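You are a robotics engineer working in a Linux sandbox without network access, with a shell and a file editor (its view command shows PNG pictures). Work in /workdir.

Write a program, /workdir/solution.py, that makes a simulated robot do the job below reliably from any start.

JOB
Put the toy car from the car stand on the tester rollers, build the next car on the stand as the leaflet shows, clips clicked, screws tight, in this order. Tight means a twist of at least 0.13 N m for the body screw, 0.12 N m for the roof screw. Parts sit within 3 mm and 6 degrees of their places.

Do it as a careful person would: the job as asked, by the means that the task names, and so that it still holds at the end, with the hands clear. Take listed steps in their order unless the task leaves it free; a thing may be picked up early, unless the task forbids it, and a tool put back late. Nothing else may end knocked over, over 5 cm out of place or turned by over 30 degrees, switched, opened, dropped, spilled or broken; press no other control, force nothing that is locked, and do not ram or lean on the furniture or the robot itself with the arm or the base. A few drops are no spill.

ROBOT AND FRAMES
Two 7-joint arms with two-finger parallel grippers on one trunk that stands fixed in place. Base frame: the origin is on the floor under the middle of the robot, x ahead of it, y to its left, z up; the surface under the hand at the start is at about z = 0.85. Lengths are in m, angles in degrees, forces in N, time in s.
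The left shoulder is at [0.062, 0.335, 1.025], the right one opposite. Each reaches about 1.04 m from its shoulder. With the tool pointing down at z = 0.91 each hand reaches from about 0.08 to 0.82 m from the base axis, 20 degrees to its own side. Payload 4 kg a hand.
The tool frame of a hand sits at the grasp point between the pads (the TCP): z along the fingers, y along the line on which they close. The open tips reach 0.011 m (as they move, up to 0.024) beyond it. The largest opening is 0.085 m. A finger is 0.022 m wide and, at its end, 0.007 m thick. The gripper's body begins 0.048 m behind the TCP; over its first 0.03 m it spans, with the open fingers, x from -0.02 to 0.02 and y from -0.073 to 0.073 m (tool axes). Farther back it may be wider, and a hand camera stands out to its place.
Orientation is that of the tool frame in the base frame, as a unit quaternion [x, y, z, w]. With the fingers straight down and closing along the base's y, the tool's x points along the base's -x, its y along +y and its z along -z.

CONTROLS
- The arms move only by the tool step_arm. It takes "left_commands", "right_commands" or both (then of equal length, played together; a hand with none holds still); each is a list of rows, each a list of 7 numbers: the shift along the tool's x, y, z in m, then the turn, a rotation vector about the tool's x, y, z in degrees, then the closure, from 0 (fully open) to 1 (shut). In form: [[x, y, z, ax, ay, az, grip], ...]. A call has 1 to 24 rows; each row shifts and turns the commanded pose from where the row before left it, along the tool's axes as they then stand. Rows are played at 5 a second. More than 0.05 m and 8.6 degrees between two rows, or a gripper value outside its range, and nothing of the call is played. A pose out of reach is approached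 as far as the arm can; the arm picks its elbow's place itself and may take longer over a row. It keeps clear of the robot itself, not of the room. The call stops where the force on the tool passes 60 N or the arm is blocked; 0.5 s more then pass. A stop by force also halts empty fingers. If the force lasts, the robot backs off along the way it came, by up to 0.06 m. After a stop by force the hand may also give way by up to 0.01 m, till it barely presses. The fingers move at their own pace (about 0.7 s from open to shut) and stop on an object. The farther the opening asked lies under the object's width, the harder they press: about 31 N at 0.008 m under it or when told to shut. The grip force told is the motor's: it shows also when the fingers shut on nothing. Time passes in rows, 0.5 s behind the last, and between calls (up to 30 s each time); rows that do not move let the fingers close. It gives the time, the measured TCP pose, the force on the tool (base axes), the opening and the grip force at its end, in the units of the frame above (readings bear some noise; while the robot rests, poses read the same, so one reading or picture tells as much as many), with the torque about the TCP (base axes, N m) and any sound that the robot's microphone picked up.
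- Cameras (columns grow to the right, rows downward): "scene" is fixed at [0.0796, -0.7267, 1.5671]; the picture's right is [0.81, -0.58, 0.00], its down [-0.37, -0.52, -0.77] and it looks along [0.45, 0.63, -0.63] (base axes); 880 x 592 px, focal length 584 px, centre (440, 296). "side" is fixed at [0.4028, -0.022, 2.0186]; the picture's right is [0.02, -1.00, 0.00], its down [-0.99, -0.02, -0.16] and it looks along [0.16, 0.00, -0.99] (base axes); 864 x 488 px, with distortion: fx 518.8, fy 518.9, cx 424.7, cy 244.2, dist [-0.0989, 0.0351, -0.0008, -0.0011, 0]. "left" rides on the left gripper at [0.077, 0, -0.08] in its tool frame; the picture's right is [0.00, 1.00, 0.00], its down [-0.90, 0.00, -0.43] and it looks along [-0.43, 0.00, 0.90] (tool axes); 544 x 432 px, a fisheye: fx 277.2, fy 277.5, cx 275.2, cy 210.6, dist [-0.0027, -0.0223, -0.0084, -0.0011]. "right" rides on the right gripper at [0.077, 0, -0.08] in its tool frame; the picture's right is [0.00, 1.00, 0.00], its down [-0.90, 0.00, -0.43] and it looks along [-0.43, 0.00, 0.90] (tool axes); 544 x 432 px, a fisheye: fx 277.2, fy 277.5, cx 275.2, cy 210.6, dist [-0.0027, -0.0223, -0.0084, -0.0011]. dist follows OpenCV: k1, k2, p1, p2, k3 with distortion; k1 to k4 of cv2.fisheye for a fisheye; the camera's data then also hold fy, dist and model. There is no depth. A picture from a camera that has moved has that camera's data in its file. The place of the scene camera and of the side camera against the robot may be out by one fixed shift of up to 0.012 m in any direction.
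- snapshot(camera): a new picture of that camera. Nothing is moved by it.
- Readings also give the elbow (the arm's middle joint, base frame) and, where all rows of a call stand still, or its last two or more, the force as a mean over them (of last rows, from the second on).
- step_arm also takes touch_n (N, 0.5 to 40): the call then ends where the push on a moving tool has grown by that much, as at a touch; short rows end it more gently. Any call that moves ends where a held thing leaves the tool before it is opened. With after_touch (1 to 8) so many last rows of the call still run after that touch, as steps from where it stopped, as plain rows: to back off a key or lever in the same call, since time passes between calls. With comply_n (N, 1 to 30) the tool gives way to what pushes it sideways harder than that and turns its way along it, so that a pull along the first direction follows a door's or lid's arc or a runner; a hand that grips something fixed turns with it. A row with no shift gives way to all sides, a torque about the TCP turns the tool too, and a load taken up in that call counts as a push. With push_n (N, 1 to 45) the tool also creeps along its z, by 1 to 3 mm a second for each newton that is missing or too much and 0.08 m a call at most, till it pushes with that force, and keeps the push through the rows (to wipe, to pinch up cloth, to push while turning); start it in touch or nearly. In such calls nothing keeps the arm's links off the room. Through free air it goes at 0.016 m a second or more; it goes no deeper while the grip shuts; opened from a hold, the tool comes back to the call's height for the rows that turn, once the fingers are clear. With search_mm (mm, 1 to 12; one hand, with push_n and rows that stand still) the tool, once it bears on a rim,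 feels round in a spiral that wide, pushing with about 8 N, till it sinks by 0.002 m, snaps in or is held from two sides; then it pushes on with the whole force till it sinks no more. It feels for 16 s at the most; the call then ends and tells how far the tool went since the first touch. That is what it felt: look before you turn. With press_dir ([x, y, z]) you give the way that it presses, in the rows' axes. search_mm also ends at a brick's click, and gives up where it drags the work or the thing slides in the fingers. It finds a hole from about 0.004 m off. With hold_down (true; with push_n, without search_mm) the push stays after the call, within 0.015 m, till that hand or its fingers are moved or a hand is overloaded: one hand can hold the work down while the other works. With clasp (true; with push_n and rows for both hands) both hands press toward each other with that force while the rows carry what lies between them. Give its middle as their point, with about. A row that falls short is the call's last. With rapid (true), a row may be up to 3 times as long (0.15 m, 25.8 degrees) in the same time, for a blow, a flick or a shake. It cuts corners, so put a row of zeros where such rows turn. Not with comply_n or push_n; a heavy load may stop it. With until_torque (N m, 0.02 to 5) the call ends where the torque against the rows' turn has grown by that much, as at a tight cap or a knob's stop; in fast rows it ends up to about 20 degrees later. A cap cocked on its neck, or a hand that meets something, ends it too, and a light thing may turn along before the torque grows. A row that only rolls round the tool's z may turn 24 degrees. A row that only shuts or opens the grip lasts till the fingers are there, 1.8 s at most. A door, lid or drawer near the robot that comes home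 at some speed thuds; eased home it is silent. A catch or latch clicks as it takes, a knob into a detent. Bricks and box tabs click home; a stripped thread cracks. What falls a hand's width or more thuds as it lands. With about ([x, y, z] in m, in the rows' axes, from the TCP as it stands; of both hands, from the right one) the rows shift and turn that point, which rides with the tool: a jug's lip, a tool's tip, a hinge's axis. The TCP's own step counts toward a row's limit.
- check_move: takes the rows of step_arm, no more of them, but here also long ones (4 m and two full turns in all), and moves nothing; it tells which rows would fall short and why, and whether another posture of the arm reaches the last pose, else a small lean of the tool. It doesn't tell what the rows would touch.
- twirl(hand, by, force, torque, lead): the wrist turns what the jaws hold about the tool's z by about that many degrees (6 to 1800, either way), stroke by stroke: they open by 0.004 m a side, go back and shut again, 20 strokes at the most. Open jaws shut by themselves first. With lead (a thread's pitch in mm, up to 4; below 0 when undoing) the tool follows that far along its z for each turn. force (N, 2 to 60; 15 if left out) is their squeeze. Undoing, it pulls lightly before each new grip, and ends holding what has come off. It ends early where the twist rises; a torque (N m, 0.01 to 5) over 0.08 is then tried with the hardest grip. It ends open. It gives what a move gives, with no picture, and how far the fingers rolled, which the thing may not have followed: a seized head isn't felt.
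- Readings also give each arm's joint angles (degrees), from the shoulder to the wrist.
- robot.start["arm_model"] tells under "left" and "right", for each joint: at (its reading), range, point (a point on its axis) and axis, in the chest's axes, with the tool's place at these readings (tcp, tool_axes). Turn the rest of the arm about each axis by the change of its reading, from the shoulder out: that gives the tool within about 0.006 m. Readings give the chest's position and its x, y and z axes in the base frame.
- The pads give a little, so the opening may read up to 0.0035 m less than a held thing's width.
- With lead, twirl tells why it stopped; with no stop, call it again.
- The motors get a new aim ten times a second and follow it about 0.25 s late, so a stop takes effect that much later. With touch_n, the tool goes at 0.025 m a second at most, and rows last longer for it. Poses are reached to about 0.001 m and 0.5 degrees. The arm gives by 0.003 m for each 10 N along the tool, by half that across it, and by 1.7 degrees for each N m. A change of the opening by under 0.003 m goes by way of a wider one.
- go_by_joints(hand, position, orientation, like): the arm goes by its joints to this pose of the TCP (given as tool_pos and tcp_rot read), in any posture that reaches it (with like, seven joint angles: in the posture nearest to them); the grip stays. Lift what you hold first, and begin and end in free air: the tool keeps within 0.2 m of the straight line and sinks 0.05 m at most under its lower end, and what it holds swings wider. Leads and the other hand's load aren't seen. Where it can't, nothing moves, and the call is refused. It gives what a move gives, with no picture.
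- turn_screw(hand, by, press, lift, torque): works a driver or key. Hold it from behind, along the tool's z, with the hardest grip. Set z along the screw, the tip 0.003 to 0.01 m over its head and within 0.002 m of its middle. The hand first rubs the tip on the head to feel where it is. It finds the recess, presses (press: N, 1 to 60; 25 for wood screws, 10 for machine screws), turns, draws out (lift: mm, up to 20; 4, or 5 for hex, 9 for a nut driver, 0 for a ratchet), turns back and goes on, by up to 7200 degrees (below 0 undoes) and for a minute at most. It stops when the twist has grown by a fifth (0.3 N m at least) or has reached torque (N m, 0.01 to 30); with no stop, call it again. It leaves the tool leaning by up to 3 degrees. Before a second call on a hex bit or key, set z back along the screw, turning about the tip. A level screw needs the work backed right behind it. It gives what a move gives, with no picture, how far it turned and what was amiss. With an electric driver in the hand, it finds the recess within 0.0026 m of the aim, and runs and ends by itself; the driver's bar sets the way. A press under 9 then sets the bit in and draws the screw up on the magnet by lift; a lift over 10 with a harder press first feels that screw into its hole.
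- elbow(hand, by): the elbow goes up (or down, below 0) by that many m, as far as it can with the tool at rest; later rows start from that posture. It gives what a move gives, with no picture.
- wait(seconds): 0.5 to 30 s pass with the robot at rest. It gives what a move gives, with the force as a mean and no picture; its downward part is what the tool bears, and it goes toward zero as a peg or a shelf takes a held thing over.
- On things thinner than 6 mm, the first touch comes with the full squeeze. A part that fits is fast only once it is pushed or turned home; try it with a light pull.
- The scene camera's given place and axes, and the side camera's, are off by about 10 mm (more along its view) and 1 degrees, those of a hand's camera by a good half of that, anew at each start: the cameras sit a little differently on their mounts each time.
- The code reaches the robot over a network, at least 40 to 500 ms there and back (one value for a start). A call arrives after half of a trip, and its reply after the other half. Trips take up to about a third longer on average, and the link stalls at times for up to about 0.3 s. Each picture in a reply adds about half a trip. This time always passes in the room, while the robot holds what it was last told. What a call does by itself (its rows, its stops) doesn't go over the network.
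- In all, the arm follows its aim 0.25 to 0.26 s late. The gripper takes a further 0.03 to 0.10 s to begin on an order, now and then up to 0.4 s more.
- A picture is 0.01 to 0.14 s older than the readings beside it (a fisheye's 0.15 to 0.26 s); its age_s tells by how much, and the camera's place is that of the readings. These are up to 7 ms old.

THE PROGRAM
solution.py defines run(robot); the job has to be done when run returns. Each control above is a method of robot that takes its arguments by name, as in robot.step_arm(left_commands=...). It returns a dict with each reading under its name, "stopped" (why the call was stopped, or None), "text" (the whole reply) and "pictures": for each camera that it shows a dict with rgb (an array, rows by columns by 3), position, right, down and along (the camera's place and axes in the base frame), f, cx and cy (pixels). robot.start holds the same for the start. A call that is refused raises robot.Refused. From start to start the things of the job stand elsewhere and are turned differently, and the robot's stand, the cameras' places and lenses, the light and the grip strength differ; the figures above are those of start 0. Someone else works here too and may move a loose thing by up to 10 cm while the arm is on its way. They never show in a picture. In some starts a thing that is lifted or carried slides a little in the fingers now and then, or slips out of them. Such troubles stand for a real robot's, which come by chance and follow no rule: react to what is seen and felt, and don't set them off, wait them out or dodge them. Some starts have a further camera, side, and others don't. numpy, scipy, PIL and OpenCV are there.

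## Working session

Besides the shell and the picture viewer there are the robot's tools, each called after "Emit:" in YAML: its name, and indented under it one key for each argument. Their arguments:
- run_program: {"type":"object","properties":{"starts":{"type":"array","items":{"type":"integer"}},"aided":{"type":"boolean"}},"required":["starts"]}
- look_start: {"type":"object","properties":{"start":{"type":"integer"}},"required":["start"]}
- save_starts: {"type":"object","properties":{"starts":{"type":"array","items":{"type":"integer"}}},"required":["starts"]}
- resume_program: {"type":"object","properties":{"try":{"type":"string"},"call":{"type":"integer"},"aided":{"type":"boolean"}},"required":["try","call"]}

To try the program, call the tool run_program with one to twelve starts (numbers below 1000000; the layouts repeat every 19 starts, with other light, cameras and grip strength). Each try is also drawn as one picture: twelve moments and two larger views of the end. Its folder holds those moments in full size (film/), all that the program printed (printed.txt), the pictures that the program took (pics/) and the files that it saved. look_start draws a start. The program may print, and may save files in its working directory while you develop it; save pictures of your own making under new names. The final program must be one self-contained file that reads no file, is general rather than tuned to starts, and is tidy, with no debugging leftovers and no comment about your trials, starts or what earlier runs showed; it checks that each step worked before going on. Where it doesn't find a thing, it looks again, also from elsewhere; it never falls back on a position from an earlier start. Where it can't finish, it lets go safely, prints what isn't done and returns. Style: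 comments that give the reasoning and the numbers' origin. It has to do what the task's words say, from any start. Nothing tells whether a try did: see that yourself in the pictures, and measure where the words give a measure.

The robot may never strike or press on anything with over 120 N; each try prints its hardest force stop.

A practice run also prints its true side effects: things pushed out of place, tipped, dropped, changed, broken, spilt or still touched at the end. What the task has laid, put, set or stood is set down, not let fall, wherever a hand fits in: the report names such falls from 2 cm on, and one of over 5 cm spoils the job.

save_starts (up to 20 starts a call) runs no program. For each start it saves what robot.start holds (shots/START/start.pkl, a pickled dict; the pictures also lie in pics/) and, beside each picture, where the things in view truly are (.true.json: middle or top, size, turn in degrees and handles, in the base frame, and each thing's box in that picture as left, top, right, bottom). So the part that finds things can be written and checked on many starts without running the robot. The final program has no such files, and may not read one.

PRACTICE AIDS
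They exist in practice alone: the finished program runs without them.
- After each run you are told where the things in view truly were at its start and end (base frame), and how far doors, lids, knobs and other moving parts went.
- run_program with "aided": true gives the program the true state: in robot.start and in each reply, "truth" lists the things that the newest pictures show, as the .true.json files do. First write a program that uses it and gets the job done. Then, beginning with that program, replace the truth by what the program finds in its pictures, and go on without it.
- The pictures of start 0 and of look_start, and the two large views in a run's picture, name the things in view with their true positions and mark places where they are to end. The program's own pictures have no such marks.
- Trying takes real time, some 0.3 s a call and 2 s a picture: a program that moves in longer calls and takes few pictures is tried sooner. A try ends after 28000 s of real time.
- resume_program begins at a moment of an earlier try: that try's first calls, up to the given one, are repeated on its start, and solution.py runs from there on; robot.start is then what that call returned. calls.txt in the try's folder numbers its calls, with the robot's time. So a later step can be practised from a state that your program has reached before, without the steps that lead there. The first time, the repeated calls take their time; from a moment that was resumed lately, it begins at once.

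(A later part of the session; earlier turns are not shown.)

```bash
cd /workdir; cat dev/src/70_job.py
```

```text
# ----------------------------------------------------------------------------
# The job: each part is located, picked, put in its place and checked.
# ----------------------------------------------------------------------------

ATTEMPTS = 8  # for each part; setting it down to take it anew counts as one
# Where to try, in mm from the place: a peg finds its socket from about 1 mm off.
PECKS = [(0, 0), (0, 1.2), (0, -1.2), (1.2, 0), (-1.2, 0), (1.5, 1.5), (-1.5, -1.5), (1.5, -1.5), (-1.5, 1.5),
         (0, 2.6), (0, -2.6), (2.6, 0), (-2.6, 0)]
TIGHT = 0.17  # N m; the job asks for 0.13, and the wrist's reading is noisy by about 0.03


class Move:
    """One carry: arm takes the part, lying at start, with grasp and brings it to end."""

    def __init__(self, cost, arm, grasp, start, end):
        self.cost, self.arm, self.grasp, self.start, self.end = cost, arm, grasp, start, end
        self.final = False  # whether end is the part's place


class Job(Bench):
    origin = None  # where the part in hand was picked

    # Planning

    def stance(self, arm, part, grasp, pose, points):
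        """The best way for a hand to hold the part at a pose, as (cost, twin of the pose), or None."""
        floor = min(part.shape.lowest(pose), BENCH + 4 * MM)  # the tray's floor is 4 mm thick
        options = []
        for twin in part.kind.twins(pose):
            tool = twin @ inverse(grasp.hold)
            solids = hand_solid(grasp.width), hand_solid(grasp.opening)
            # Over 62 degrees of lean the wrist would lie on the bench.
            if (tool[2, 2] > -0.47 or solids[0].lowest(tool) < floor + 0.5 * MM
                    or not (arm.reaches(tool) and arm.extends_to(raised(tool, 0.045)))):
                continue
            gap = min(solid.gap(tool, points, 8 * MM) for solid in solids)
            if gap > 0.3 * MM:
                bumped = solids[1].gap(tool, part.bumps) < MM
                options.append((8 - gap / MM + 20 * bumped + abs(arm.roll(tool) - 180) / 100, twin))
        return min(options, key=first, default=None)

    def carry(self, part, start, end, points):
        """The best single move from one pose to another, or None."""
        best = None
        for grasp, arm in itertools.product(sorted(part.grasps, key=lambda grasp: grasp.cost), self.arms):
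            if best and best.cost < grasp.cost:
                break
            taking = self.stance(arm, part, grasp, start, points)
            leaving = taking and self.stance(arm, part, grasp, end, points)
            if leaving and (not best or grasp.cost + taking[0] + leaving[0] < best.cost):
                best = Move(grasp.cost + taking[0] + leaving[0], arm, grasp, taking[1], leaving[1])
        return best

    def plan(self, part):
        """The move to the part's place; else one to a free spot, upright if it can be, from which that gets easier."""
        points = self.obstacles(part)
        move = self.carry(part, part.pose, part.goal, points) if upright(part.pose) else None
        if move:
            move.final = True
            return move
        spots = self.free_spots(part)
        for rest in part.kind.rests:
            if tilt_of(rest) > tilt_of(part.pose) + 30:
                continue
            for spot, pose in itertools.product(spots, part.kind.turned(rest, 45)):
                pose = shifted(pose, [*spot, BENCH])
                move = self.carry(part, part.pose, pose, points)
                onward = part.goal if upright(rest) else shifted(part.kind.rests[0], [*spot, BENCH])
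                if move and self.carry(part, pose, onward, points):
                    return move
        raise Trouble("no hand can get at it")

    # Picking and setting down

    def pick(self, part, move, views, score):
        """Take the part. Returns its pose in the hand as the camera sees it, to tell slips by."""
        arm, grasp = move.arm, move.grasp
        arm.set_opening(grasp.opening * MM)
        tool = move.start @ inverse(grasp.hold)
        above = apply(move.start, part.shape.corners)[:, 2].max() - hand_solid(grasp.opening).lowest(tool) + 4 * MM
        view = self.look_from(arm, raised(tool, above + 0.012))
        pose = self.confirm(part, move.start, view, views, score)
        tool = pose @ inverse(grasp.hold)
        arm.settle(raised(tool, above))
        if arm.feel(above, 5, 0.003):
            # The tips swing down a little as they close.
            arm.rise(1.5 * MM)
            if arm.tool[2, 3] > tool[2, 3] + 4 * MM:
                tips = [(x, side * (grasp.opening / 2 + 3), finger_reach(grasp.opening * MM) / MM + 1)
                        for x in (-8, 0, 8) for side in (-1, 1)]
                part.bumps = np.vstack([part.bumps, apply(arm.tool, np.array(tips) * MM)])
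                raise Trouble("a finger came down on something")
        arm.open_to(0)
        if arm.width < 2 * MM or abs(arm.width / MM - grasp.width) > 5:
            arm.open_to(grasp.opening * MM)
            raise Trouble("the fingers did not close on it")
        # Closing centres and aligns the part between the pads; along them it stays where it was.
        along = (inverse(arm.tool) @ tool)[:3, 3] * [1, 0, 1]
        arm.load, arm.hold, arm.gripped = part, frame(along) @ grasp.hold, arm.width
        part.pose, part.bumps = arm.tool @ arm.hold, part.bumps[:0]
        seen, _ = self.in_hand(arm, arm.look(), arm.hold)
        arm.rise(0.04)
        return seen

    def confirm(self, part, pose, view, views, score):
        """Check in the last view before the grasp that the part still lies at pose, and refine that."""
        kind, others = part.kind, self.known(part)
        tilt = kind.tilt if upright(pose) else 3
        seen, quality = fit(kind.shape, pose, [view], (3, 3, 0.3, tilt, tilt, 5), (4, 3, 2), others)
        moved = np.linalg.norm(apply(seen, kind.shape.middle) - apply(pose, kind.shape.middle))
        if moved > 3 * MM or quality * colour_match(kind, seen, [view], others) < 0.5 * score:
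            # A pose that a second search has borne out is not doubted again.
            if part.doubted is None or flat_distance(part.doubted[:3, 3], pose[:3, 3]) > 3 * MM:
                part.doubted = pose
                raise Trouble("it is no longer where it was seen")
        return fit(kind.shape, pose, [view, *views], (2, 2, 0.5, tilt, tilt, 3), (2, 2), others)[0]

    def in_hand(self, arm, view, hold):
        """Fit the held part in a view. It can slide and turn only between the pads."""
        pose, quality = fit(arm.load.shape, view.tool @ hold, [view], (2, 0.1, 2, 0.1, 5, 0.1), (4, 3, 2, 2),
                            axes=view.tool[:3, :3])
        return inverse(view.tool) @ pose, quality

    def release(self, arm):
        part, arm.load = arm.load, None
        part.pose = arm.tool @ arm.hold
        # Just over 3 mm: the fingers stand in narrow gaps, and a smaller change would first open them wide.
        arm.open_to(arm.width + (3.3 if part.clips else 6) * MM)
        arm.rise(0.045, rest=True)

    def set_down(self, arm, pose):
        tool = pose @ inverse(arm.hold)
        self.travel(arm, raised(tool, 0.02))
        if not arm.feel(0.035, 3, 0.002):
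            raise Trouble("there was nothing to set it on")
        self.release(arm)

    # Fitting

    def track(self, base, view, others):
        """The new car creeps on its stand under each push: follow it by the part that is built on."""
        if base in self.parts:
            seen, _ = fit(base.shape, base.pose, [view], (2, 2, 0.1, 0.05, 0.05, 1.5), (4, 3, 2, 2), others)
            self.shift_car(seen @ inverse(base.pose))

    def shift_car(self, shift):
        for part in self.parts[1:]:
            if part.fixed:
                part.pose = shift @ part.pose

    def follow_slip(self, arm, view, seen):
        """Correct the hold if the part now shows elsewhere in the fingers than just after the grasp."""
        corners = apply(arm.hold, arm.load.shape.corners)
        slip = self.in_hand(arm, view, seen)[0] @ inverse(seen)
        if np.linalg.norm(apply(slip, corners) - corners, axis=1).max() > 1.5 * MM:
            arm.hold = slip @ arm.hold

    def press_in(self, arm, part):
        """Lower the part until it bears. Returns whether it has gone home."""
        def high():
            return (arm.tool @ arm.hold)[2, 3] - part.goal[2, 3]

        arm.heard = ""
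        arm.feel(part.entry + 0.012, part.push, 0.0015)
        if not part.clips:
            return high() < part.missed
        if "snap" not in arm.heard and high() < part.missed:
            arm.feel(0.012, 25, 0.001)
        # A click may go unheard, but a clip that is this far down is closed.
        return "snap" in arm.heard or high() < MM

    def insert(self, part, move, seen):
        arm, base = move.arm, part.base
        place = inverse(base.pose) @ move.end

        def tool_over(height, x=0.0, y=0.0):
            return raised(base.pose @ offset(x, y) @ place @ inverse(arm.hold), part.entry + height)

        view = self.look_from(arm, tool_over(0.014))
        self.track(base, view, [*self.known(base, part), (part.shape, view.tool @ arm.hold)])
        self.follow_slip(arm, view, seen)
        for x, y in PECKS:
            arm.settle(tool_over(3 * MM, x, y), 0.4 * MM)
            if self.press_in(arm, part):
                break
            arm.rise(max(3 * MM, tool_over(3 * MM)[2, 3] - arm.tool[2, 3]))
        else:
            raise Trouble("it did not go in")
        self.release(arm)
        view = arm.look()
        self.track(base, view, self.known(base))
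        part.pose = base.pose @ place
        self.check_place(part, view)

    def check_place(self, part, view):
        """Mark the part as fixed if the view shows it in its place."""
        others = self.known(part)
        pose, quality = fit(part.shape, part.pose, [view], (3, 3, 0.1, 0.05, 0.05, 4), (4, 3, 2, 2), others)
        if quality * colour_match(part.kind, pose, [view], others) < 0.12:
            raise Trouble("it is not to be seen in its place")
        if part.base not in self.parts:
            part.pose = pose
        part.fixed = True

    def tighten(self, screw):
        """Run a screw down in quick, light strokes, then pull it tight with twirl."""
        arm, sweep = self.left, screw.sweep
        # The tips stand 22 mm over the screw's foot once it is home, which leaves them 6 mm of its head.
        point = screw.goal[:3, 3] + UP * ((22 - THREAD) * MM + finger_reach(15 * MM))
        middle, start = (hand_pose(point, yaw_of(screw.goal) + 270 + back) for back in (0, sweep))
        arm.set_opening(0.026)
        self.travel(arm, raised(middle, 0.02))
        arm.settle(raised(middle, 0.014))
        if arm.feel(0.014, 5, 0.003):
            raise Trouble("a finger came down on something")
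        arm.set_opening(0.02)
        arm.move(start)
        arm.heard, turned = "", 0
        # Asked for 3 mm under the head's width, the pads slip long before the thread could strip.
        while turned < 1.5 * THREAD * 360 and (stroke := arm.ratchet(2 * sweep, 0.012, 0.08)):
            turned += stroke
        for _ in range(int(THREAD * 360 / sweep)):
            arm.move(start)
            stopped = arm.call("twirl", hand=arm.side, by=2 * sweep, force=15, torque=TIGHT, lead=1)["stopped"]
            arm.aim = arm.tool
            arm.set_opening(max(arm.width, 0.02))
            if stopped:
                break
        arm.move(middle)
        arm.rise(0.045, rest=True)
        screw.pose = raised(screw.goal, -THREAD * MM)
        self.track(screw.base, arm.look(), self.known(screw.base))
        if "crack" in arm.heard or not stopped or "nothing" in stopped:
            raise Trouble("it did not get tight")

    def straighten(self):
        """Tightening turns the car within the stand's play: if it shows, take it by the roof and centre it."""
        arm, chassis, roof = self.left, self.parts[1], self.parts[-1].base
        grasp = Grasp((0, 0, 1.5), 270, 0, 56, 70)
        for _ in range(3):
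            if chassis.misplacement(chassis.goal) < 0.5:
                return
            tool = roof.pose @ inverse(grasp.hold)
            arm.set_opening(grasp.opening * MM)
            self.travel(arm, raised(tool, 0.02))
            arm.feel(0.02, 5, 0.003)
            arm.open_to(0)
            centring = chassis.goal @ inverse(chassis.pose)
            arm.move(centring @ tool, step=0.001)
            arm.open_to(grasp.opening * MM)
            arm.rise(0.045, rest=True)
            self.shift_car(centring)
            self.track(roof, arm.look(), self.known(roof))
        raise Trouble("the car is not straight on its stand")

    # The whole job

    def let_go(self, origin):
        """After trouble: put back what a hand still holds, and lift the hands clear."""
        for arm in self.arms:
            if arm.load and arm.width > 2 * MM:
                arm.gripped = arm.width
                try:
                    arm.rise(0.03)
                    self.set_down(arm, origin)
                except Trouble as trouble:
                    print(f"  while putting it back: {trouble}")
            if arm.load:
                arm.load.pose = frame([*(arm.tool @ arm.hold)[:2, 3], BENCH])
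                arm.load = None
                arm.open_to(arm.width + 0.01)
            if arm.aim[2, 3] < 1.0:
                arm.move(arm.drawn_in(raised(arm.aim, 0.04)), step=0.015)

    def bring(self, part):
        """One attempt to get a part to its place; it may end at a free spot on the way there."""
        if self.driver.pose is None or part.base.pose is None:
            self.survey()
            return
        views, score = self.locate(part)
        if part.misplacement(part.goal) < 1:
            part.fixed = True
            return
        self.origin = part.pose
        move = self.plan(part)
        seen = self.pick(part, move, views, score)
        if move.final:
            self.insert(part, move, seen)
        else:
            self.set_down(move.arm, move.end)

    def do(self, part):
        """Fit one part. Returns whether that worked."""
        for _ in range(ATTEMPTS):
            try:
                if not part.fixed:
                    self.bring(part)
                if part.fixed:
                    if part.sweep:
                        self.tighten(part)
                    return True
            except Trouble as trouble:
                print(f"{part.name}: {trouble}")
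                self.let_go(self.origin)
        return False

    def run(self):
        todo = list(self.parts)
        try:
            while todo and self.do(todo[0]):
                todo.pop(0)
            if not todo:
                self.straighten()
            for arm in self.arms:
                self.travel(arm, arm.park)
        except Trouble as trouble:
            print(f"gave up: {trouble}")
        print("not done: " + ", ".join(part.name for part in todo) if todo else "all parts are fitted")


def run(robot):
    Job(robot).run()
```

```bash
cd /workdir; cat dev/src/20_shapes.py dev/src/30_vision.py
```

```text
# ----------------------------------------------------------------------------
# The things of the job, measured in calibrated close-up pictures. Each frame
# has its origin under the middle of the thing, y to the car's rear, z up.
# ----------------------------------------------------------------------------

DECK = 5.3  # the chassis's top face, on which the parts sit
PEG_TOP = 14.0
FRONT_POST, REAR_POST = -28.9, 65.9
PEGS = {"front axle": (0, -48.3), "dashboard": (0, -11.8), "horn": (0, 1.0),
        "left seat": (13.2, 19.5), "right seat": (-13.2, 19.5), "motor axle": (0, 47.3)}
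PEG_SIZES = {"front axle": (10, 5), "dashboard": (21.5, 4), "horn": (14, 5),
             "left seat": (6.5, 6.5), "right seat": (6.5, 6.5), "motor axle": (18, 3.5)}

CHASSIS = Shape(
    boxes=[*(block(*PEG_SIZES[name], DECK, PEG_TOP, *PEGS[name]) for name in PEGS),
           block(3, 39.3, 2, 13.5, 27.5, 1.5), block(3, 39.3, 2, 13.5, -27.5, 1.5),
           block(15, 55.3, 0, 2, 33, 1.6), block(15, 55.3, 0, 2, -33, 1.6)],
    rods=[(2, (0, FRONT_POST), 4.2, DECK, 28), (2, (0, REAR_POST), 4.2, DECK, 28)],
    marks=[*([(x, -62, DECK), (x, 71, DECK)] for x in (-25.3, 25.3)),
           *([(-18, y, 2), (18, y, 2)] for y in (-82.4, 82.4))],
    cores=[block(50, 133, 0, DECK, 0, 4.5), block(50, 164, 0, 2)])

STAND = Shape(
    boxes=[block(50, 4, -4, 7, 0, 88.3), block(50, 4, -4, 7, 0, -88.3),
           block(2, 28, -4, 4, 43.3), block(2, 28, -4, 4, -43.3)],
    marks=[*([(x, -86, 0), (x, 86, 0)] for x in (-25, 25)),
           *([(25 * i, 14 * j, 0), (42 * i, 14 * j, 0)] for i in (-1, 1) for j in (-1, 1))],
    cores=[block(50, 172, -4, 0), block(84, 28, -4, 0)])


def axle_shape(width, length, height, y):
    return Shape(boxes=[block(width, length, 0, height)],
                 rods=[(0, (y, 4), 17, 31, 41), (0, (y, 4), 17, -41, -31)])


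MOTOR_AXLE = axle_shape(36, 22, 20, 4)
FRONT_AXLE = axle_shape(30, 14, 18, 0)
HORN = Shape(boxes=[block(30, 12, 0, 16)])
BALLAST = Shape(rods=[(2, (0, 0), 9.5, 0, 16)], marks=[circle(2, (0, 0), 5.5, 16)])
SEAT = Shape(boxes=[block(19, 20, 0, 18), block(19, 5, 18, 35, 0, 7.5)])
DASHBOARD = Shape(boxes=[block(44, 9, 0, 35)], rods=[(1, (12, 27.5), 7, 6, 8.5)])
SHANK = 17.0
THREAD = 4.0  # a screw's head stands this much high when its thread first touches; the pitch is 1 mm
SCREW_HEAD = (2, (0, 0), 7.5, SHANK, 28)
SCREW = Shape(rods=[SCREW_HEAD, (2, (0, 0), 2.4, 0.2, SHANK)])

ROOF_HOLE = 6.4
ROOF_MARKS = [*([(x, -15, 7), (x, 15, 7)] for x in (-28.3, 28.3)),
              *([(-21, y, 7), (21, y, 7)] for y in (-22.6, 22.6)),
              *([(-14, y - 6.5, 7), (0, y, 7), (14, y - 6.5, 7)] for y in (-7.7, -4.9)),
              circle(2, (0, ROOF_HOLE), 3.3, 7)]
ROOF = Shape(marks=ROOF_MARKS, cores=[block(56.6, 45, 4.5, 7), block(56.6, 30, 0, 7)])

# The body is rounded, so only its windows, cabin roof and screw holes give true edges.
BODY_FOOT, BOSS_TOP, CABIN_TOP = 3.0, 37.5, 51.0  # the foot's height is over the chassis's
ROOF_PLACE = (0, 18.2, 47.0)
BODY_MARKS = [[(-24, -18, 36.6), (24, -18, 36.6)], [(-24, 50.6, 37), (24, 50.6, 37)],
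              *(circle(2, (0, y), 3.3, BOSS_TOP) for y in (FRONT_POST, REAR_POST))]
BODY_CORES = [block(80, 130, 0, 24), block(56, 162, 0, 20), block(58, 130, 24, 35.5, 0, 6),
              block(51, 45.5, 36, CABIN_TOP, 0, 15.9)]
BODY = Shape(marks=[*BODY_MARKS, outline(51, 45.5, CABIN_TOP, 0, 15.9), circle(2, (0, 24.6), 3.3, CABIN_TOP)],
             cores=BODY_CORES)
CAR = Shape(marks=[*BODY_MARKS[:2], *lifted(ROOF_MARKS[:-1], *ROOF_PLACE[1:])],
            cores=[*BODY_CORES, block(56.6, 45, 48, 54, 0, ROOF_PLACE[1])])

# The tester's frame lies on the bench, with its control box toward -y.
ROLLER_TOP = 49.0
TESTER_CORES = [block(14, 194, 0, 61, -57.5), block(14, 194, 0, 61, 57.5), block(126, 80, 0, 35, 0, -140)]
TESTER = Shape(marks=[*(outline(14, 194, 61, x) for x in (-57.5, 57.5)),
                      *([(-48, y, 46.5), (48, y, 46.5)] for y in (-73, -25.5, 25.5, 73))],
               cores=TESTER_CORES)

# The parts' tray: a rim, a bar for screws, and rests for axles, chassis and roof.
TRAY_RIM = 12.0
TRAY_OUTLINE = outline(191, 495, TRAY_RIM)
TRAY = Shape(boxes=[block(20, 122, 4, 20, 44, 169), *(block(32, 22, 4, 19, 43.5, y) for y in (55, -10)),
                    *(block(50, 8, 4, 14, -46.5, y) for y in (200, 100))],
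             marks=[TRAY_OUTLINE],
             cores=[*(block(4.5, 496, 0, TRAY_RIM, x) for x in (-93.7, 93.7)),
                    *(block(192, 4.5, 0, TRAY_RIM, 0, y) for y in (-245.7, 245.7)), block(40, 36, 4, 20, -46.5, -208)])

# The electric driver is not used, but it stands 0.21 m tall among the things.
DRIVER_CAP = (2, (0, 0), 18, 180, 208)
DRIVER = Shape(rods=[DRIVER_CAP], cores=[block(32, 32, 0, 180)])

# ----------------------------------------------------------------------------
# Pictures, and fitting a shape's edges to them.
# ----------------------------------------------------------------------------

# The hand camera's nominal place in the tool frame (its axes: right, down, along).
CAMERA = frame([0.077, 0, -0.08], turn([0, -25.5, 0]) @ turn([0, 0, 90]))


def finger_reach(width):
    """How far the tips stand beyond the TCP: 11 mm open, 24 mm shut, on a 57 mm link."""
    return 0.024 - 0.057 + np.sqrt(0.057 ** 2 - ((width - 0.012) / 2) ** 2)


def hand_shape(width):
    """The fingers and, roughly, the linkage behind them, as far as they block the view."""
    inner, tip = width / 2 / MM, finger_reach(width) / MM
    return Shape(cores=[(-12, 12, inner, inner + 14, tip - 45, tip),
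                        (-12, 12, -inner - 14, -inner, tip - 45, tip),
                        (-20, 20, inner - 6, inner + 36, -70, tip - 38),
                        (-20, 20, -inner - 36, 6 - inner, -70, tip - 38),
                        (-22, 22, -75, 75, -150, -40)])


# Hue in degrees, saturation and value, each from low to high, once the light's cast is taken out.
COLOURS = {"red": ((-10, 8), (0.33, 1), (0.3, 2)),
           "brown": ((9, 24), (0.3, 0.65), (0.08, 0.8)),
           "orange": ((15, 28), (0.5, 1), (0.3, 2)),
           "tan": ((33, 50), (0.18, 0.37), (0.15, 2)),
           "yellow": ((41, 60), (0.45, 1), (0.3, 2)),
           "green": ((128, 155), (0.33, 0.7), (0.15, 2)),
           "teal": ((175, 202), (0.28, 0.6), (0.15, 0.75)),
           "blue": ((199, 222), (0.52, 1), (0.25, 2)),
           "dark": ((-360, 360), (0, 0.3), (0, 0.37)),
           "black": ((-360, 360), (0, 0.4), (0, 0.22)),
           "white": ((-360, 360), (0, 0.12), (0.75, 2)),
           "bare": ((-360, 360), (0, 0.19), (0.42, 2)),
           "grey": ((-360, 360), (0, 0.19), (0, 2))}

FAINT_EDGE = 0.03  # contrast per pixel that stands clear of the cameras' noise


def packed(image, dtype):
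    """A map of values up to 1 as integers: a survey keeps some hundreds of maps."""
    return np.round(image * np.iinfo(dtype).max).astype(dtype)


def unpacked(image):
    return image / np.float32(np.iinfo(image.dtype).max)


class View:
    """One picture of a hand's fisheye camera."""

    def __init__(self, picture, tcp, width, mount):
        # The camera's axes are told with more digits than the tool's quaternion.
        axes = np.array([picture["right"], picture["down"], picture["along"]], float).T
        self.tool = frame(tcp, Rotation.from_matrix(axes).as_matrix() @ CAMERA[:3, :3].T)
        self.nominal = self.tool @ CAMERA
        self.focal = np.array([picture["f"], picture.get("fy", picture["f"])])
        self.centre = np.array([picture["cx"], picture["cy"]])
        self.lens = np.array(picture["dist"], float)[:4]
        self.rgb = np.array(picture["rgb"], np.uint8)[:, :, :3]
        self.size = np.array(self.rgb.shape[1::-1])
        self.hand = hand_shape(width)
        self.tone = cv2.GaussianBlur(packed(unpacked(self.rgb), np.uint16), (0, 0), 0.6)
        self.maps = {}
        self.mount(mount)

    def mount(self, error):
        """Set the camera's true place, given the error of its mount."""
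        self.pose = self.nominal @ error
        self.eye = self.pose[:3, 3]

    def _bend(self, angle):
        k, square = self.lens, angle * angle
        return 1 + square * (k[0] + square * (k[1] + square * (k[2] + square * k[3])))

    def project(self, points):
        local = (points - self.eye) @ self.pose[:3, :3]
        radius = np.hypot(local[..., 0], local[..., 1]) + 1e-12
        angle = np.minimum(np.arctan2(radius, local[..., 2]), 1.4)
        return local[..., :2] * (angle * self._bend(angle) / radius)[..., None] * self.focal + self.centre

    def local_rays(self, pixels):
        plane = (np.asarray(pixels, float) - self.centre) / self.focal
        bent = np.linalg.norm(plane, axis=-1) + 1e-12
        angle = bent
        for _ in range(6):
            angle = np.minimum(bent / self._bend(angle), 1.4)
        return np.concatenate([plane * (np.sin(angle) / bent)[..., None], np.cos(angle)[..., None]], -1)

    def on_level(self, pixels, z):
        """Where the pixels' rays meet the level z."""
        rays = self.local_rays(pixels) @ self.pose[:3, :3].T
        return self.eye + rays * ((z - self.eye[2]) / np.minimum(rays[..., 2], -0.05))[..., None]

    def in_frame(self, pixels):
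        # The fisheye's image circle ends about one radian off its axis.
        return (((pixels > 3) & (pixels < self.size - 3)).all(-1)
                & (np.linalg.norm((pixels - self.centre) / self.focal, axis=-1) < 0.97))

    def sees(self, points, others=()):
        """Which points are in the picture and hidden neither by the hand nor by the others."""
        points = np.atleast_2d(points)
        seen = self.in_frame(self.project(points))
        for shape, pose in [(self.hand, self.tool), *others]:
            back = inverse(pose)
            seen &= ~shape.hides(apply(back, self.eye), apply(back, points))
        return seen

    def edges(self, shape, pose, others=()):
        """The shape's visible edge samples: points, their pixels, and normals in the picture."""
        points, tangents = shape.edges(apply(inverse(pose), self.eye))
        points, tangents = apply(pose, points), tangents @ pose[:3, :3].T
        pixels = self.project(points)
        along = self.project(points + tangents * MM) - pixels
        scale = self.focal[0] * MM / np.linalg.norm(points - self.eye, axis=1)
        # An edge seen end-on has no direction in the picture.
        keep = self.sees(points, [(shape, pose), *others]) & (np.linalg.norm(along, axis=1) > 0.3 * scale)
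        return points[keep], pixels[keep], unit(along[keep])[:, ::-1] * [1, -1]

    def read(self, image, pixels):
        grid = pixels.reshape(-1, pixels.shape[-2], 2).astype(np.float32)
        values = cv2.remap(image, grid[..., 0], grid[..., 1], cv2.INTER_LINEAR,
                           borderMode=cv2.BORDER_REPLICATE)
        return unpacked(values).reshape(pixels.shape[:-1] + image.shape[2:])

    def clear(self):
        """1 where a pixel shows the room, 0 where it shows the hand or lies outside the image circle."""
        pixels = np.stack(np.meshgrid(*(np.arange(4, side, 8) for side in self.size)), -1)
        points = apply(self.pose, 0.2 * self.local_rays(pixels)).reshape(-1, 3)
        seen = packed(self.sees(points).reshape(pixels.shape[:2]), np.uint8)
        return cv2.resize(cv2.erode(seen, np.ones((3, 3)), borderValue=0), tuple(self.size))

    def hsv(self):
        # Most of what is in view is grey or white, which gives the cast. Burnt-out white has none.
        tone = unpacked(self.tone)
        brightest, dimmest = tone.max(2), tone.min(2)
        grey = tone[(brightest > 0.25) & (brightest < 0.95) & (dimmest > 0.75 * brightest)]
        cast = np.median(grey / grey.mean(1, keepdims=True), 0) if len(grey) else np.ones(3)
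        share = np.clip((1 - dimmest) / 0.2, 0, 1)[..., None]
        hsv = cv2.cvtColor((tone / cast ** share).astype(np.float32), cv2.COLOR_RGB2HSV)
        hsv[..., 0] = wrap(hsv[..., 0] - 120) + 120
        hsv[..., 2] /= np.percentile(hsv[..., 2][self.clear > 127], 92)  # the white bench counts as 1
        return hsv.astype(np.float16)

    def shade(self):
        """Brightness, scaled so that edges in dark and light places count alike."""
        return packed(np.sqrt(np.minimum(self.hsv[..., 2] / np.float32(4), 1), dtype=np.float32), np.uint16)

    def likeness(self, colour):
        """How well each pixel has the colour, 0 to 1."""
        if colour not in self.maps:
            low, high = np.array(COLOURS[colour], np.float32).T
            inside = np.minimum(self.hsv - low, high - self.hsv) / np.float32([6, 0.08, 0.12])
            likeness = np.clip(inside + 1, 0, 1).prod(2)
            if colour == "grey":
                # Grey and white things show only by being lighter or darker than their ground.
                shade = cv2.cvtColor(self.rgb, cv2.COLOR_RGB2GRAY)
                ratio = (shade + np.float32(20)) / (cv2.medianBlur(shade, 51) + np.float32(20))
                likeness *= cv2.dilate(np.clip(np.abs(np.log(ratio)) / 0.2, 0, 1), np.ones((2, 2)))
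            self.maps[colour] = packed(likeness, np.uint8)
        return self.maps[colour]

    def edge_map(self):
        """Each pixel's edge as a vector: its clearness, at twice its normal's angle."""
        shade = np.sqrt(unpacked(self.tone))
        across, down = (cv2.Scharr(shade, -1, *order) / 32 for order in ((1, 0), (0, 1)))
        doubled = np.stack([(across ** 2 - down ** 2).sum(2), (2 * across * down).sum(2)], -1)
        power = (across ** 2 + down ** 2).sum(2, keepdims=True)
        clearness = power / (power + FAINT_EDGE ** 2)
        return packed(cv2.GaussianBlur(clearness * doubled / (power + 1e-9), (0, 0), 0.7), np.int16)

    def contrast(self, pixels, normals, reach):
        """Edge strength across each sample, every half pixel out to reach."""
        steps = np.arange(-2 * reach - 1, 2 * reach + 2) / 2
        line = pixels[:, None] + steps[:, None] * normals[:, None]
        aside = normals[:, None, ::-1] * [1, -1]
        profile = sum(self.read(self.tone, line + k * aside) for k in (-1, 0, 1)) / 3
        slope = np.linalg.norm(profile[:, 2:] - profile[:, :-2], axis=2)
        # Dark parts have faint edges; scale by the local brightness, the same along a profile.
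        return steps[1:-1], slope / np.sqrt(profile.mean((1, 2)) + 0.05)[:, None]


def find_edges(view, pixels, normals, reach):
    """For each sample, the offset in pixels to the best edge nearby, and how clear that is."""
    steps, strength = view.contrast(pixels, normals, reach + 1)
    peak = (strength[:, 1:-1] >= strength[:, :-2]) & (strength[:, 1:-1] > strength[:, 2:])
    merit = peak * np.sqrt(strength[:, 1:-1]) * np.exp(-0.5 * (steps[1:-1] / (0.7 * reach)) ** 2)
    rows, best = np.arange(len(pixels)), merit.argmax(1)
    before, at, after = (strength[rows, best + k] for k in range(3))
    fraction = 0.25 * (before - after) / np.minimum(before - 2 * at + after, -1e-6)
    clear = peak[rows, best] * at ** 2 / (at ** 2 + FAINT_EDGE ** 2)
    return steps[best + 1] + np.clip(fraction, -0.25, 0.25), clear


def slide(shape, pose, views, spans, others=()):
    """The pose, shifted by up to spans (mm, along its own axes) to where most of its edges show."""
    shifts = 1.5 * MM * np.array(list(itertools.product(*(np.arange(-(span // 1.5), span // 1.5 + 1) for span in spans))))
    merit = np.zeros(len(shifts))
    for view in views:
        samples = view.edges(shape, pose, others)
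        points, pixels, normals = (part[::3 if len(shifts) > 100 else 1] for part in samples)
        if len(points) > 2:
            drift = np.stack([view.project(points + axis * MM) - pixels for axis in pose[:3, :3].T]) / MM
            doubled = np.stack([normals[:, 0] ** 2 - normals[:, 1] ** 2, 2 * normals.prod(1)], 1)
            merit += np.tensordot(view.read(view.edge_map, pixels + np.tensordot(shifts, drift, 1)), doubled, 2)
    return pose @ frame(shifts[merit.argmax()]) if merit.any() else pose


def fit(shape, pose, views, slack, reaches=(5, 3, 2, 2), others=(), axes=np.eye(3), prior=None):
    """Refine a pose until the shape's edges lie on edges in the views.

    slack: how far it may stray from prior (default: the first pose), in mm
    along and degrees about axes. Returns the pose and the share of the
    visible edges that were found, 0 to 1.
    """
    prior = pose if prior is None else prior
    stiffness = 1 / (np.array(slack, float) * np.repeat([MM, np.pi / 180], 3)) ** 2
    quality = 0.0
    for reach in reaches:
        middle = apply(pose, shape.middle)
        rows, offsets, weights = [], [], []
        for view in views:
            points, pixels, normals = view.edges(shape, pose, others)
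            if len(points) < 3:
                continue
            shift, clear = find_edges(view, pixels, normals, reach)
            pull = np.stack([((view.project(points + axis * 1e-4) - pixels) * normals).sum(1)
                             for axis in np.eye(3)], 1) / 1e-4
            rows.append(np.hstack([pull @ axes, np.cross(points - middle, pull) @ axes]))
            offsets.append(shift)
            weights.append(clear)
        if not rows:
            return pose, 0.0
        rows, offsets, weights = np.vstack(rows), np.concatenate(offsets), np.concatenate(weights)
        strayed = np.concatenate([(middle - apply(prior, shape.middle)) @ axes,
                                  np.radians(turn_vector(pose[:3, :3] @ prior[:3, :3].T)) @ axes])
        step = np.zeros(6)
        for scale in np.array([0.8, 0.5, 0.35, 0.3]) * reach:
            # Neighbouring samples share their errors, so each counts as one pixel uncertain.
            robust = weights / (1 + ((offsets - rows @ step) / scale) ** 2) ** 2
            step = np.linalg.solve((rows.T * robust) @ rows + np.diag(stiffness),
                                   (rows.T * robust) @ offsets - stiffness * strayed)
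        spin = turn(np.degrees(axes @ step[3:]))
        pose = frame(middle + axes @ step[:3] + spin @ (pose[:3, 3] - middle), spin @ pose[:3, :3])
        quality = float(np.mean(weights * np.exp(-0.5 * ((offsets - rows @ step) / 0.8) ** 2)))
    return pose, quality
```

```bash
cd /workdir; cat dev/src/37_finding.py; cat dev/src/35_calibration.py
```

```text
# ----------------------------------------------------------------------------
# Finding a thing: where its colour shows from all sides, how it would have to
# lie to fill that space, and whether its edges are there.
# ----------------------------------------------------------------------------

ROUND = 24  # the symmetry of a round thing: a grasp every 15 degrees is choice enough


class Kind:
    """What a thing looks like and how it may lie.

    skin: the part of it that has the colour. levels: how high over the bench
    its lowest point may be, in mm. symmetry: in how many yaws it looks the
    same. tilt: by how many degrees it may lean. rings: radii of the circles
    on its top, for things whose colour does not set them off. accent: a colour
    and a line of points, in mm, that have it. falls: the turns, as rotation
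    vectors, by which it may have toppled.
    """

    def __init__(self, shape, colour, skin=None, levels=(0, 5), symmetry=1, tilt=0.1, rings=(),
                 accent=None, falls=()):
        self.shape, self.colour, self.levels, self.symmetry = shape, colour, levels, symmetry
        self.tilt, self.rings, self.accent = tilt, rings, accent
        skin = skin or shape
        self.centre, self.cell = skin.middle, max(1.5 * MM, skin.radius / 24)
        self.skin = skin.filling(max(skin.radius / 5, 5 * MM), 1.5 * MM)
        # Points around the skin, where its colour has to end.
        reach = 6 * self.cell
        around = np.random.default_rng(0).uniform(skin.low - reach, skin.high + reach, (2000, 3))
        self.halo = around[np.abs(skin.distance(around) - 4 * self.cell) < 2 * self.cell][:400]
        self.large = shape.radius > 0.04
        self.rests = [self.resting(turn(vector)) for vector in [(0, 0, 0), *falls]]

    def resting(self, rot):
        """The pose with this orientation that has the skin over the origin and the lowest point at 0."""
        centre = rot @ self.centre
        return frame([-centre[0], -centre[1], -(self.shape.corners @ rot[2]).min()], rot)

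    def turned(self, rest, step):
        """The resting pose in all yaws that look different."""
        return [frame(yaw=yaw) @ rest for yaw in np.arange(0, 360 / self.symmetry if upright(rest) else 360, step)]

    def pattern(self, pose):
        """Points that count for the colour and against it, with their weights."""
        skin, halo = apply(pose, self.skin), apply(pose, self.halo)
        halo = halo[halo[:, 2] > skin[:, 2].mean()]  # lower ones may lie behind the thing in every view
        weights = np.repeat([1 / len(skin), -0.6 / len(halo)], [len(skin), len(halo)])
        return np.vstack([skin, halo]), weights

    def twins(self, pose):
        """All poses that look like this one."""
        if self.symmetry == ROUND and abs(pose[2, 2]) < 0.9:
            pose = pose @ frame(yaw=-np.degrees(np.arctan2(pose[2, 0], pose[2, 1])))  # x level, as in its rest
        return [pose @ frame(yaw=360 * k / self.symmetry) for k in range(self.symmetry)]


def trust(view, points, pixels):
    """A view's say about points: none where the hand hides them, more where they are near."""
    return view.read(view.clear, pixels) * 0.25 / np.linalg.norm(points - view.eye, axis=-1)


def consensus(views, colour, points):
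    """How well the views agree that the points have the colour, 0 to 1."""
    total, weight = 0.0, 0.4  # so that one far view alone cannot be sure
    for view in views:
        pixels = view.project(points)
        say = trust(view, points, pixels)
        total, weight = total + say * view.read(view.likeness(colour), pixels), weight + say
    return total / weight


def edge_field(views, area, cell, z):
    """The edges that lie on a level, as complex numbers: clearness, and twice the normal's angle."""
    coarse = 8
    few = at_height(level_grid(area, cell * coarse), z)
    size = (few.shape[1] * coarse, few.shape[0] * coarse)
    field, clutter, weight = 0.0, 0.0, 0.5
    for view in views:
        pixels = view.project(few)
        say = cv2.resize(trust(view, few, pixels).astype(np.float32) ** 2, size)
        shade = 2 * view.read(view.shade, cv2.resize(pixels, size))
        slope = (cv2.Scharr(shade, -1, 1, 0) + 1j * cv2.Scharr(shade, -1, 0, 1)) / 32 * MM / cell
        edge = say * slope ** 2 / (np.abs(slope) ** 2 + (0.4 * FAINT_EDGE) ** 2)
        field, clutter, weight = field + edge, clutter + np.abs(edge), weight + say
    return cv2.resize(few[..., :2], size), field / weight, clutter / weight


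def best_views(views, point, count, others=()):
    """The nearest views that show the point."""
    showing = [view for view in views if view.sees(point, others)[0]]
    return sorted(showing, key=lambda view: np.linalg.norm(view.eye - point))[:count]


def summits(response, span, least):
    """The rows and columns of a map's peaks, the highest first."""
    peaks = np.argwhere((response == cv2.dilate(response, np.ones((span, span)))) & (response > least))
    return [tuple(peak) for peak in peaks[np.argsort(-response[tuple(peaks.T)])]]


def colour_spots(kind, views, area, rests):
    """Places where a patch of the kind's colour and outline stands out."""
    cell = max(2 * kind.cell, 3.5 * MM)
    grid = level_grid(area, cell)
    heights = BENCH + np.linspace(*kind.levels, 3) * MM + apply(rests[0], kind.centre)[2]
    agreed = np.max([consensus(views, kind.colour, at_height(grid, z)) for z in heights], 0).astype(np.float32)
    agreed = cv2.GaussianBlur(agreed, (0, 0), 0.7)
    bins = (np.arange(-16, 18) - 0.5) * cell
    response = 0.0
    for rest in rests:
        for pose in kind.turned(rest, 15):
            points, weights = kind.pattern(pose)
            kernel = np.histogram2d(points[:, 1], points[:, 0], bins, weights=weights)[0]
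            response = np.maximum(response, cv2.filter2D(agreed, -1, kernel, borderType=cv2.BORDER_CONSTANT))
    return [grid[peak] for peak in summits(response, 7, 0.1)]


def ring_poses(kind, views, area):
    """Poses of an upright round thing at which the circles on its top show."""
    cell = 1.25 * MM
    steps = np.arange(-11, 12) * cell / MM
    around = steps + 1j * steps[:, None]
    band = sum(np.exp(-0.5 * (np.abs(around) - radius) ** 2) / radius for radius in kind.rings)
    kernel = band / band.sum() * np.exp(2j * np.angle(around))
    responses = []
    for level in kind.levels:
        grid, field, _ = edge_field(views, area, cell, BENCH + level * MM + kind.shape.high[2])
        responses.append(sum(cv2.filter2D(part(field), -1, part(kernel)) for part in (np.real, np.imag)))
    best = np.argmax(responses, 0)
    return [frame([*grid[peak], BENCH + kind.levels[best[peak]] * MM])
            for peak in summits(np.max(responses, 0), 11, 0.15)]


def attitudes(kind, views, spot, rests):
    """The poses near a spot that best fill the space of the kind's colour, best first."""
    cell, play = kind.cell, np.arange(-4, 5)
    half = cell * (np.ceil(np.linalg.norm(kind.halo - kind.centre, axis=1).max() / cell) + play[-1] + 1)
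    flat = level_grid(square(spot, half), cell)
    lifts = np.arange(int(np.ceil(np.ptp(kind.levels) * MM / cell)) + 1)
    heights = np.concatenate([kind.pattern(rest)[0][:, 2] for rest in rests])
    floor, corner = BENCH + kind.levels[0] * MM, np.array([-half, -half, heights.min()])
    space = np.array([consensus(views, kind.colour, at_height(flat, floor + corner[2] + k * cell))
                      for k in range(int(np.ptp(heights) / cell) + len(lifts) + 1)])
    shifts = np.array(list(itertools.product(play, play, lifts)))
    strides = np.array([1, space.shape[2], space.shape[1] * space.shape[2]])
    found = []
    for rest in rests:
        scores, poses = [], []
        for pose in kind.turned(rest, 5 if kind.large else 15):
            points, weights = kind.pattern(pose)
            cells = np.round((points - corner) / cell).astype(int)
            filled = space.ravel()[(shifts @ strides)[:, None] + cells @ strides] @ weights
            scores.append(filled.max())
            poses.append(shifted(pose, np.array([*spot, floor]) + cell * shifts[filled.argmax()]))
        scores = np.array(scores)
        found += [(scores[k], poses[k])
                  for k in np.flatnonzero((scores >= np.roll(scores, 1)) & (scores >= np.roll(scores, -1)))]
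    found.sort(key=first, reverse=True)
    return [pose for filled, pose in found[:3 + len(rests)] if filled > max(0.15, 0.75 * found[0][0])]


def colour_match(kind, pose, views, others):
    """How well the colours at a pose suit the kind, 0 to 1."""
    match = 1.0 if kind.rings else np.sqrt(consensus(views, kind.colour, apply(pose, kind.skin)).mean())
    if kind.accent:
        colour, points = kind.accent[0], apply(pose, np.array(kind.accent[1]) * MM)
        votes = [view.read(view.likeness(colour), view.project(points))[view.sees(points, [(kind.shape, pose), *others])]
                 for view in views]
        match *= 0.5 + 0.5 * np.concatenate([*votes, [0.5] * 5]).mean()
    return match


def refine(kind, pose, views, others=()):
    """Fit a rough pose. Returns a score from 0 to 1, for which edges and colour both count, and the pose."""
    middle = apply(pose, kind.shape.middle)
    beside = [(shape, place) for shape, place in others if flat_distance(place[:3, 3], middle) < shape.radius + 0.08]
    near = best_views(views, middle, 5, beside)
    if len(near) < 2:
        return 0.0, pose
    tilt, lift = kind.tilt if upright(pose) else 8, min(6, np.ptp(kind.levels))
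    slack = (5, 5, lift + 0.05, tilt, tilt, 10)
    if kind.large:
        # Its many parallel edges trap the fit, which still gets the angles about right.
        pose, _ = fit(kind.shape, pose, near, slack, (6, 4), beside)
        pose = slide(kind.shape, pose, near, (9, 18, lift), beside)
    pose, quality = fit(kind.shape, pose, near, slack, (4, 3, 2, 2), beside)
    # Few things lie toppled, and with so many more poses to choose from one fits by chance.
    return quality * colour_match(kind, pose, near, beside) * (1 if upright(pose) else 0.8), pose


def either_way(kind, best, views, others):
    """Try the poses that a fit confuses with the best one.

    Most things look much alike from both ends, a square one from all sides.
    A toppled one may lie askew or lean on something.
    """
    pose = best[1]
    width, length, _ = kind.shape.high - kind.shape.low
    yaws = () if kind.symmetry > 1 else (90, 180, 270) if abs(width - length) < 4 * MM else (180,)
    turns = [(0, 0, yaw) for yaw in yaws]
    if not upright(pose):
        turns += [angle * axis for angle in (-15, 15) for axis in (pose[2, :3], unit(np.cross(UP, pose[2, :3])))]
    starts = [pose @ frame(kind.centre, turn(vector)) @ frame(-kind.centre) for vector in turns]
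    return max([best, *(refine(kind, start, views, others) for start in starts)], key=first)


def find(kind, views, area, others=()):
    """Things of this kind in the area, as (score, pose), best first. others are known (shape, pose)."""
    def vacant(spot):
        return all(shape.distance(apply(inverse(pose), [[*spot, apply(pose, shape.middle)[2]]]))[0] > 3 * MM
                   for shape, pose in others)

    groups = []
    if kind.rings:
        groups += [[pose] for pose in ring_poses(kind, views, area) if vacant(pose[:2, 3])][:10]
    rests = kind.rests[1:] if kind.rings else kind.rests
    if rests:
        for spot in list(filter(vacant, colour_spots(kind, views, area, rests)))[:12 if kind.rings else 4]:
            near = best_views(views, apply(rests[0], kind.centre) + [*spot, BENCH + kind.levels[0] * MM], 5)
            groups.append(attitudes(kind, near, spot, rests) if len(near) > 1 else [])
    found = [max((refine(kind, pose, views, others) for pose in poses), key=first) for poses in groups if poses]
    found = [either_way(kind, entry, views, others) for entry in found if entry[0] > 0.6 * max(map(first, found))]
    distinct = []
    for score, pose in sorted(found, key=first, reverse=True):
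        if all(flat_distance(apply(pose, kind.centre), apply(other, kind.centre)) > 12 * MM for _, other in distinct):
            distinct.append((score, pose))
    return distinct


def find_tray(views, area):
    """The tray's pose, or None. It is grey on grey and full of things, but its long rim shows."""
    cell, rim = 2.5 * MM, Shape(marks=[TRAY_OUTLINE])
    grid, field, _ = edge_field(views, area, cell, BENCH + TRAY_RIM * MM)
    bins = (np.arange(-110, 112) - 0.5) * cell
    rough = []
    for yaw in np.arange(-12, 13):  # it lies along the bench's front
        points, tangents = (part @ turn([0, 0, yaw]).T for part in (rim.points, rim.tangents))
        doubled = -(tangents[:, 0] + 1j * tangents[:, 1]) ** 2
        kernels = [np.histogram2d(points[:, 1], points[:, 0], bins, weights=part(doubled))[0] for part in (np.real, np.imag)]
        response = sum(cv2.filter2D(part, -1, kernel, borderType=cv2.BORDER_CONSTANT)
                       for part, kernel in zip((field.real, field.imag), kernels))
        rough.append((response.max(), frame([*grid.reshape(-1, 2)[response.argmax()], BENCH], yaw=yaw)))
    # Its fixtures tell its ends apart.
    fits = [fit(TRAY, pose @ frame(yaw=yaw), views, (3, 3, 0.05, 0.05, 0.05, 1), (5, 3, 2))
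            for _, pose in sorted(rough, key=first)[-3:] for yaw in (0, 180)]
    pose, quality = max(fits, key=lambda fitted: fitted[1])
    return pose if quality > 0.25 else None


# ----------------------------------------------------------------------------
# The hand cameras sit up to about 12 mm and 1 degree off their told places,
# far more than the parts' play. Spots seen from several poses give the error.
# ----------------------------------------------------------------------------

BENCH = 0.85


def square(middle, half):
    """An area, as (x0, x1, y0, y1)."""
    return middle[0] - half, middle[0] + half, middle[1] - half, middle[1] + half


def level_grid(area, cell):
    """The x and y of a grid's cells; x runs along the rows."""
    return np.stack(np.meshgrid(np.arange(*area[:2], cell), np.arange(*area[2:], cell)), -1)


def at_height(flat, z):
    return np.concatenate([flat, np.full(flat.shape[:-1] + (1,), z)], -1)


def landmarks(view):
    """SIFT spots of the view, redrawn as from straight above so that all views look alike."""
    cell, coarse, level = 0.8 * MM, 8, BENCH + 15 * MM
    middle = (view.on_level(view.centre, level) + view.eye) / 2
    grid = at_height(level_grid(square(middle, 0.32), cell), level)
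    picture = packed(view.read(cv2.cvtColor(view.rgb, cv2.COLOR_RGB2GRAY), view.project(grid)), np.uint8)
    few = grid[::coarse, ::coarse]
    seen = view.sees(few.reshape(-1, 3)).reshape(few.shape[:2]).astype(np.uint8)
    seen = cv2.resize(cv2.erode(seen, np.ones((3, 3))), picture.shape[::-1], interpolation=cv2.INTER_NEAREST)
    sift = cv2.SIFT_create(1500, contrastThreshold=0.02, enable_precise_upscale=True)
    # Large blobs have no sharp middle.
    spots, codes = sift.compute(picture, [spot for spot in sift.detect(picture, seen) if spot.size < 12])
    if len(spots) < 2:
        return None
    points = grid[0, 0] + at_height(np.array([spot.pt for spot in spots]) * cell, 0.0)
    return points, view.local_rays(view.project(points)), codes


def calibrate(views):
    """The mount's error that makes matched rays meet, and how many pairs then do."""
    marks = [landmarks(view) for view in views]
    pairs = []
    for i, j in itertools.combinations([k for k, mark in enumerate(marks) if mark], 2):
        for best, second in cv2.BFMatcher().knnMatch(marks[i][2], marks[j][2], k=2):
            a, b = best.queryIdx, best.trainIdx
            if best.distance < 0.7 * second.distance and flat_distance(marks[i][0][a], marks[j][0][b]) < 0.05:
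                pairs.append((i, j, marks[i][1][a], marks[j][1][b]))
    if len(pairs) < 50:
        return np.eye(4), 0
    first, second, rays_a, rays_b = map(np.array, zip(*pairs))
    nominal = np.array([view.nominal for view in views])

    def misses(x):
        """How far each pair of rays is from sharing a plane, in pixels."""
        poses = nominal @ frame(x[:3] * MM, turn(x[3:]))
        a = np.einsum("nij,nj->ni", poses[first, :3, :3], rays_a)
        b = np.einsum("nij,nj->ni", poses[second, :3, :3], rays_b)
        base = unit(poses[second, :3, 3] - poses[first, :3, 3])
        spread = np.sqrt((np.cross(base, a) ** 2 + np.cross(base, b) ** 2).sum(1))
        return (np.cross(a, b) * base).sum(1) / spread * views[0].focal[0]

    x = np.zeros(6)
    for scale in (4.0, 0.4):
        x = least_squares(misses, x, loss="cauchy", f_scale=scale, x_scale=[1, 1, 1, 0.2, 0.2, 0.2]).x
    return frame(x[:3] * MM, turn(x[3:])), int((np.abs(misses(x)) < 0.5).sum())
```

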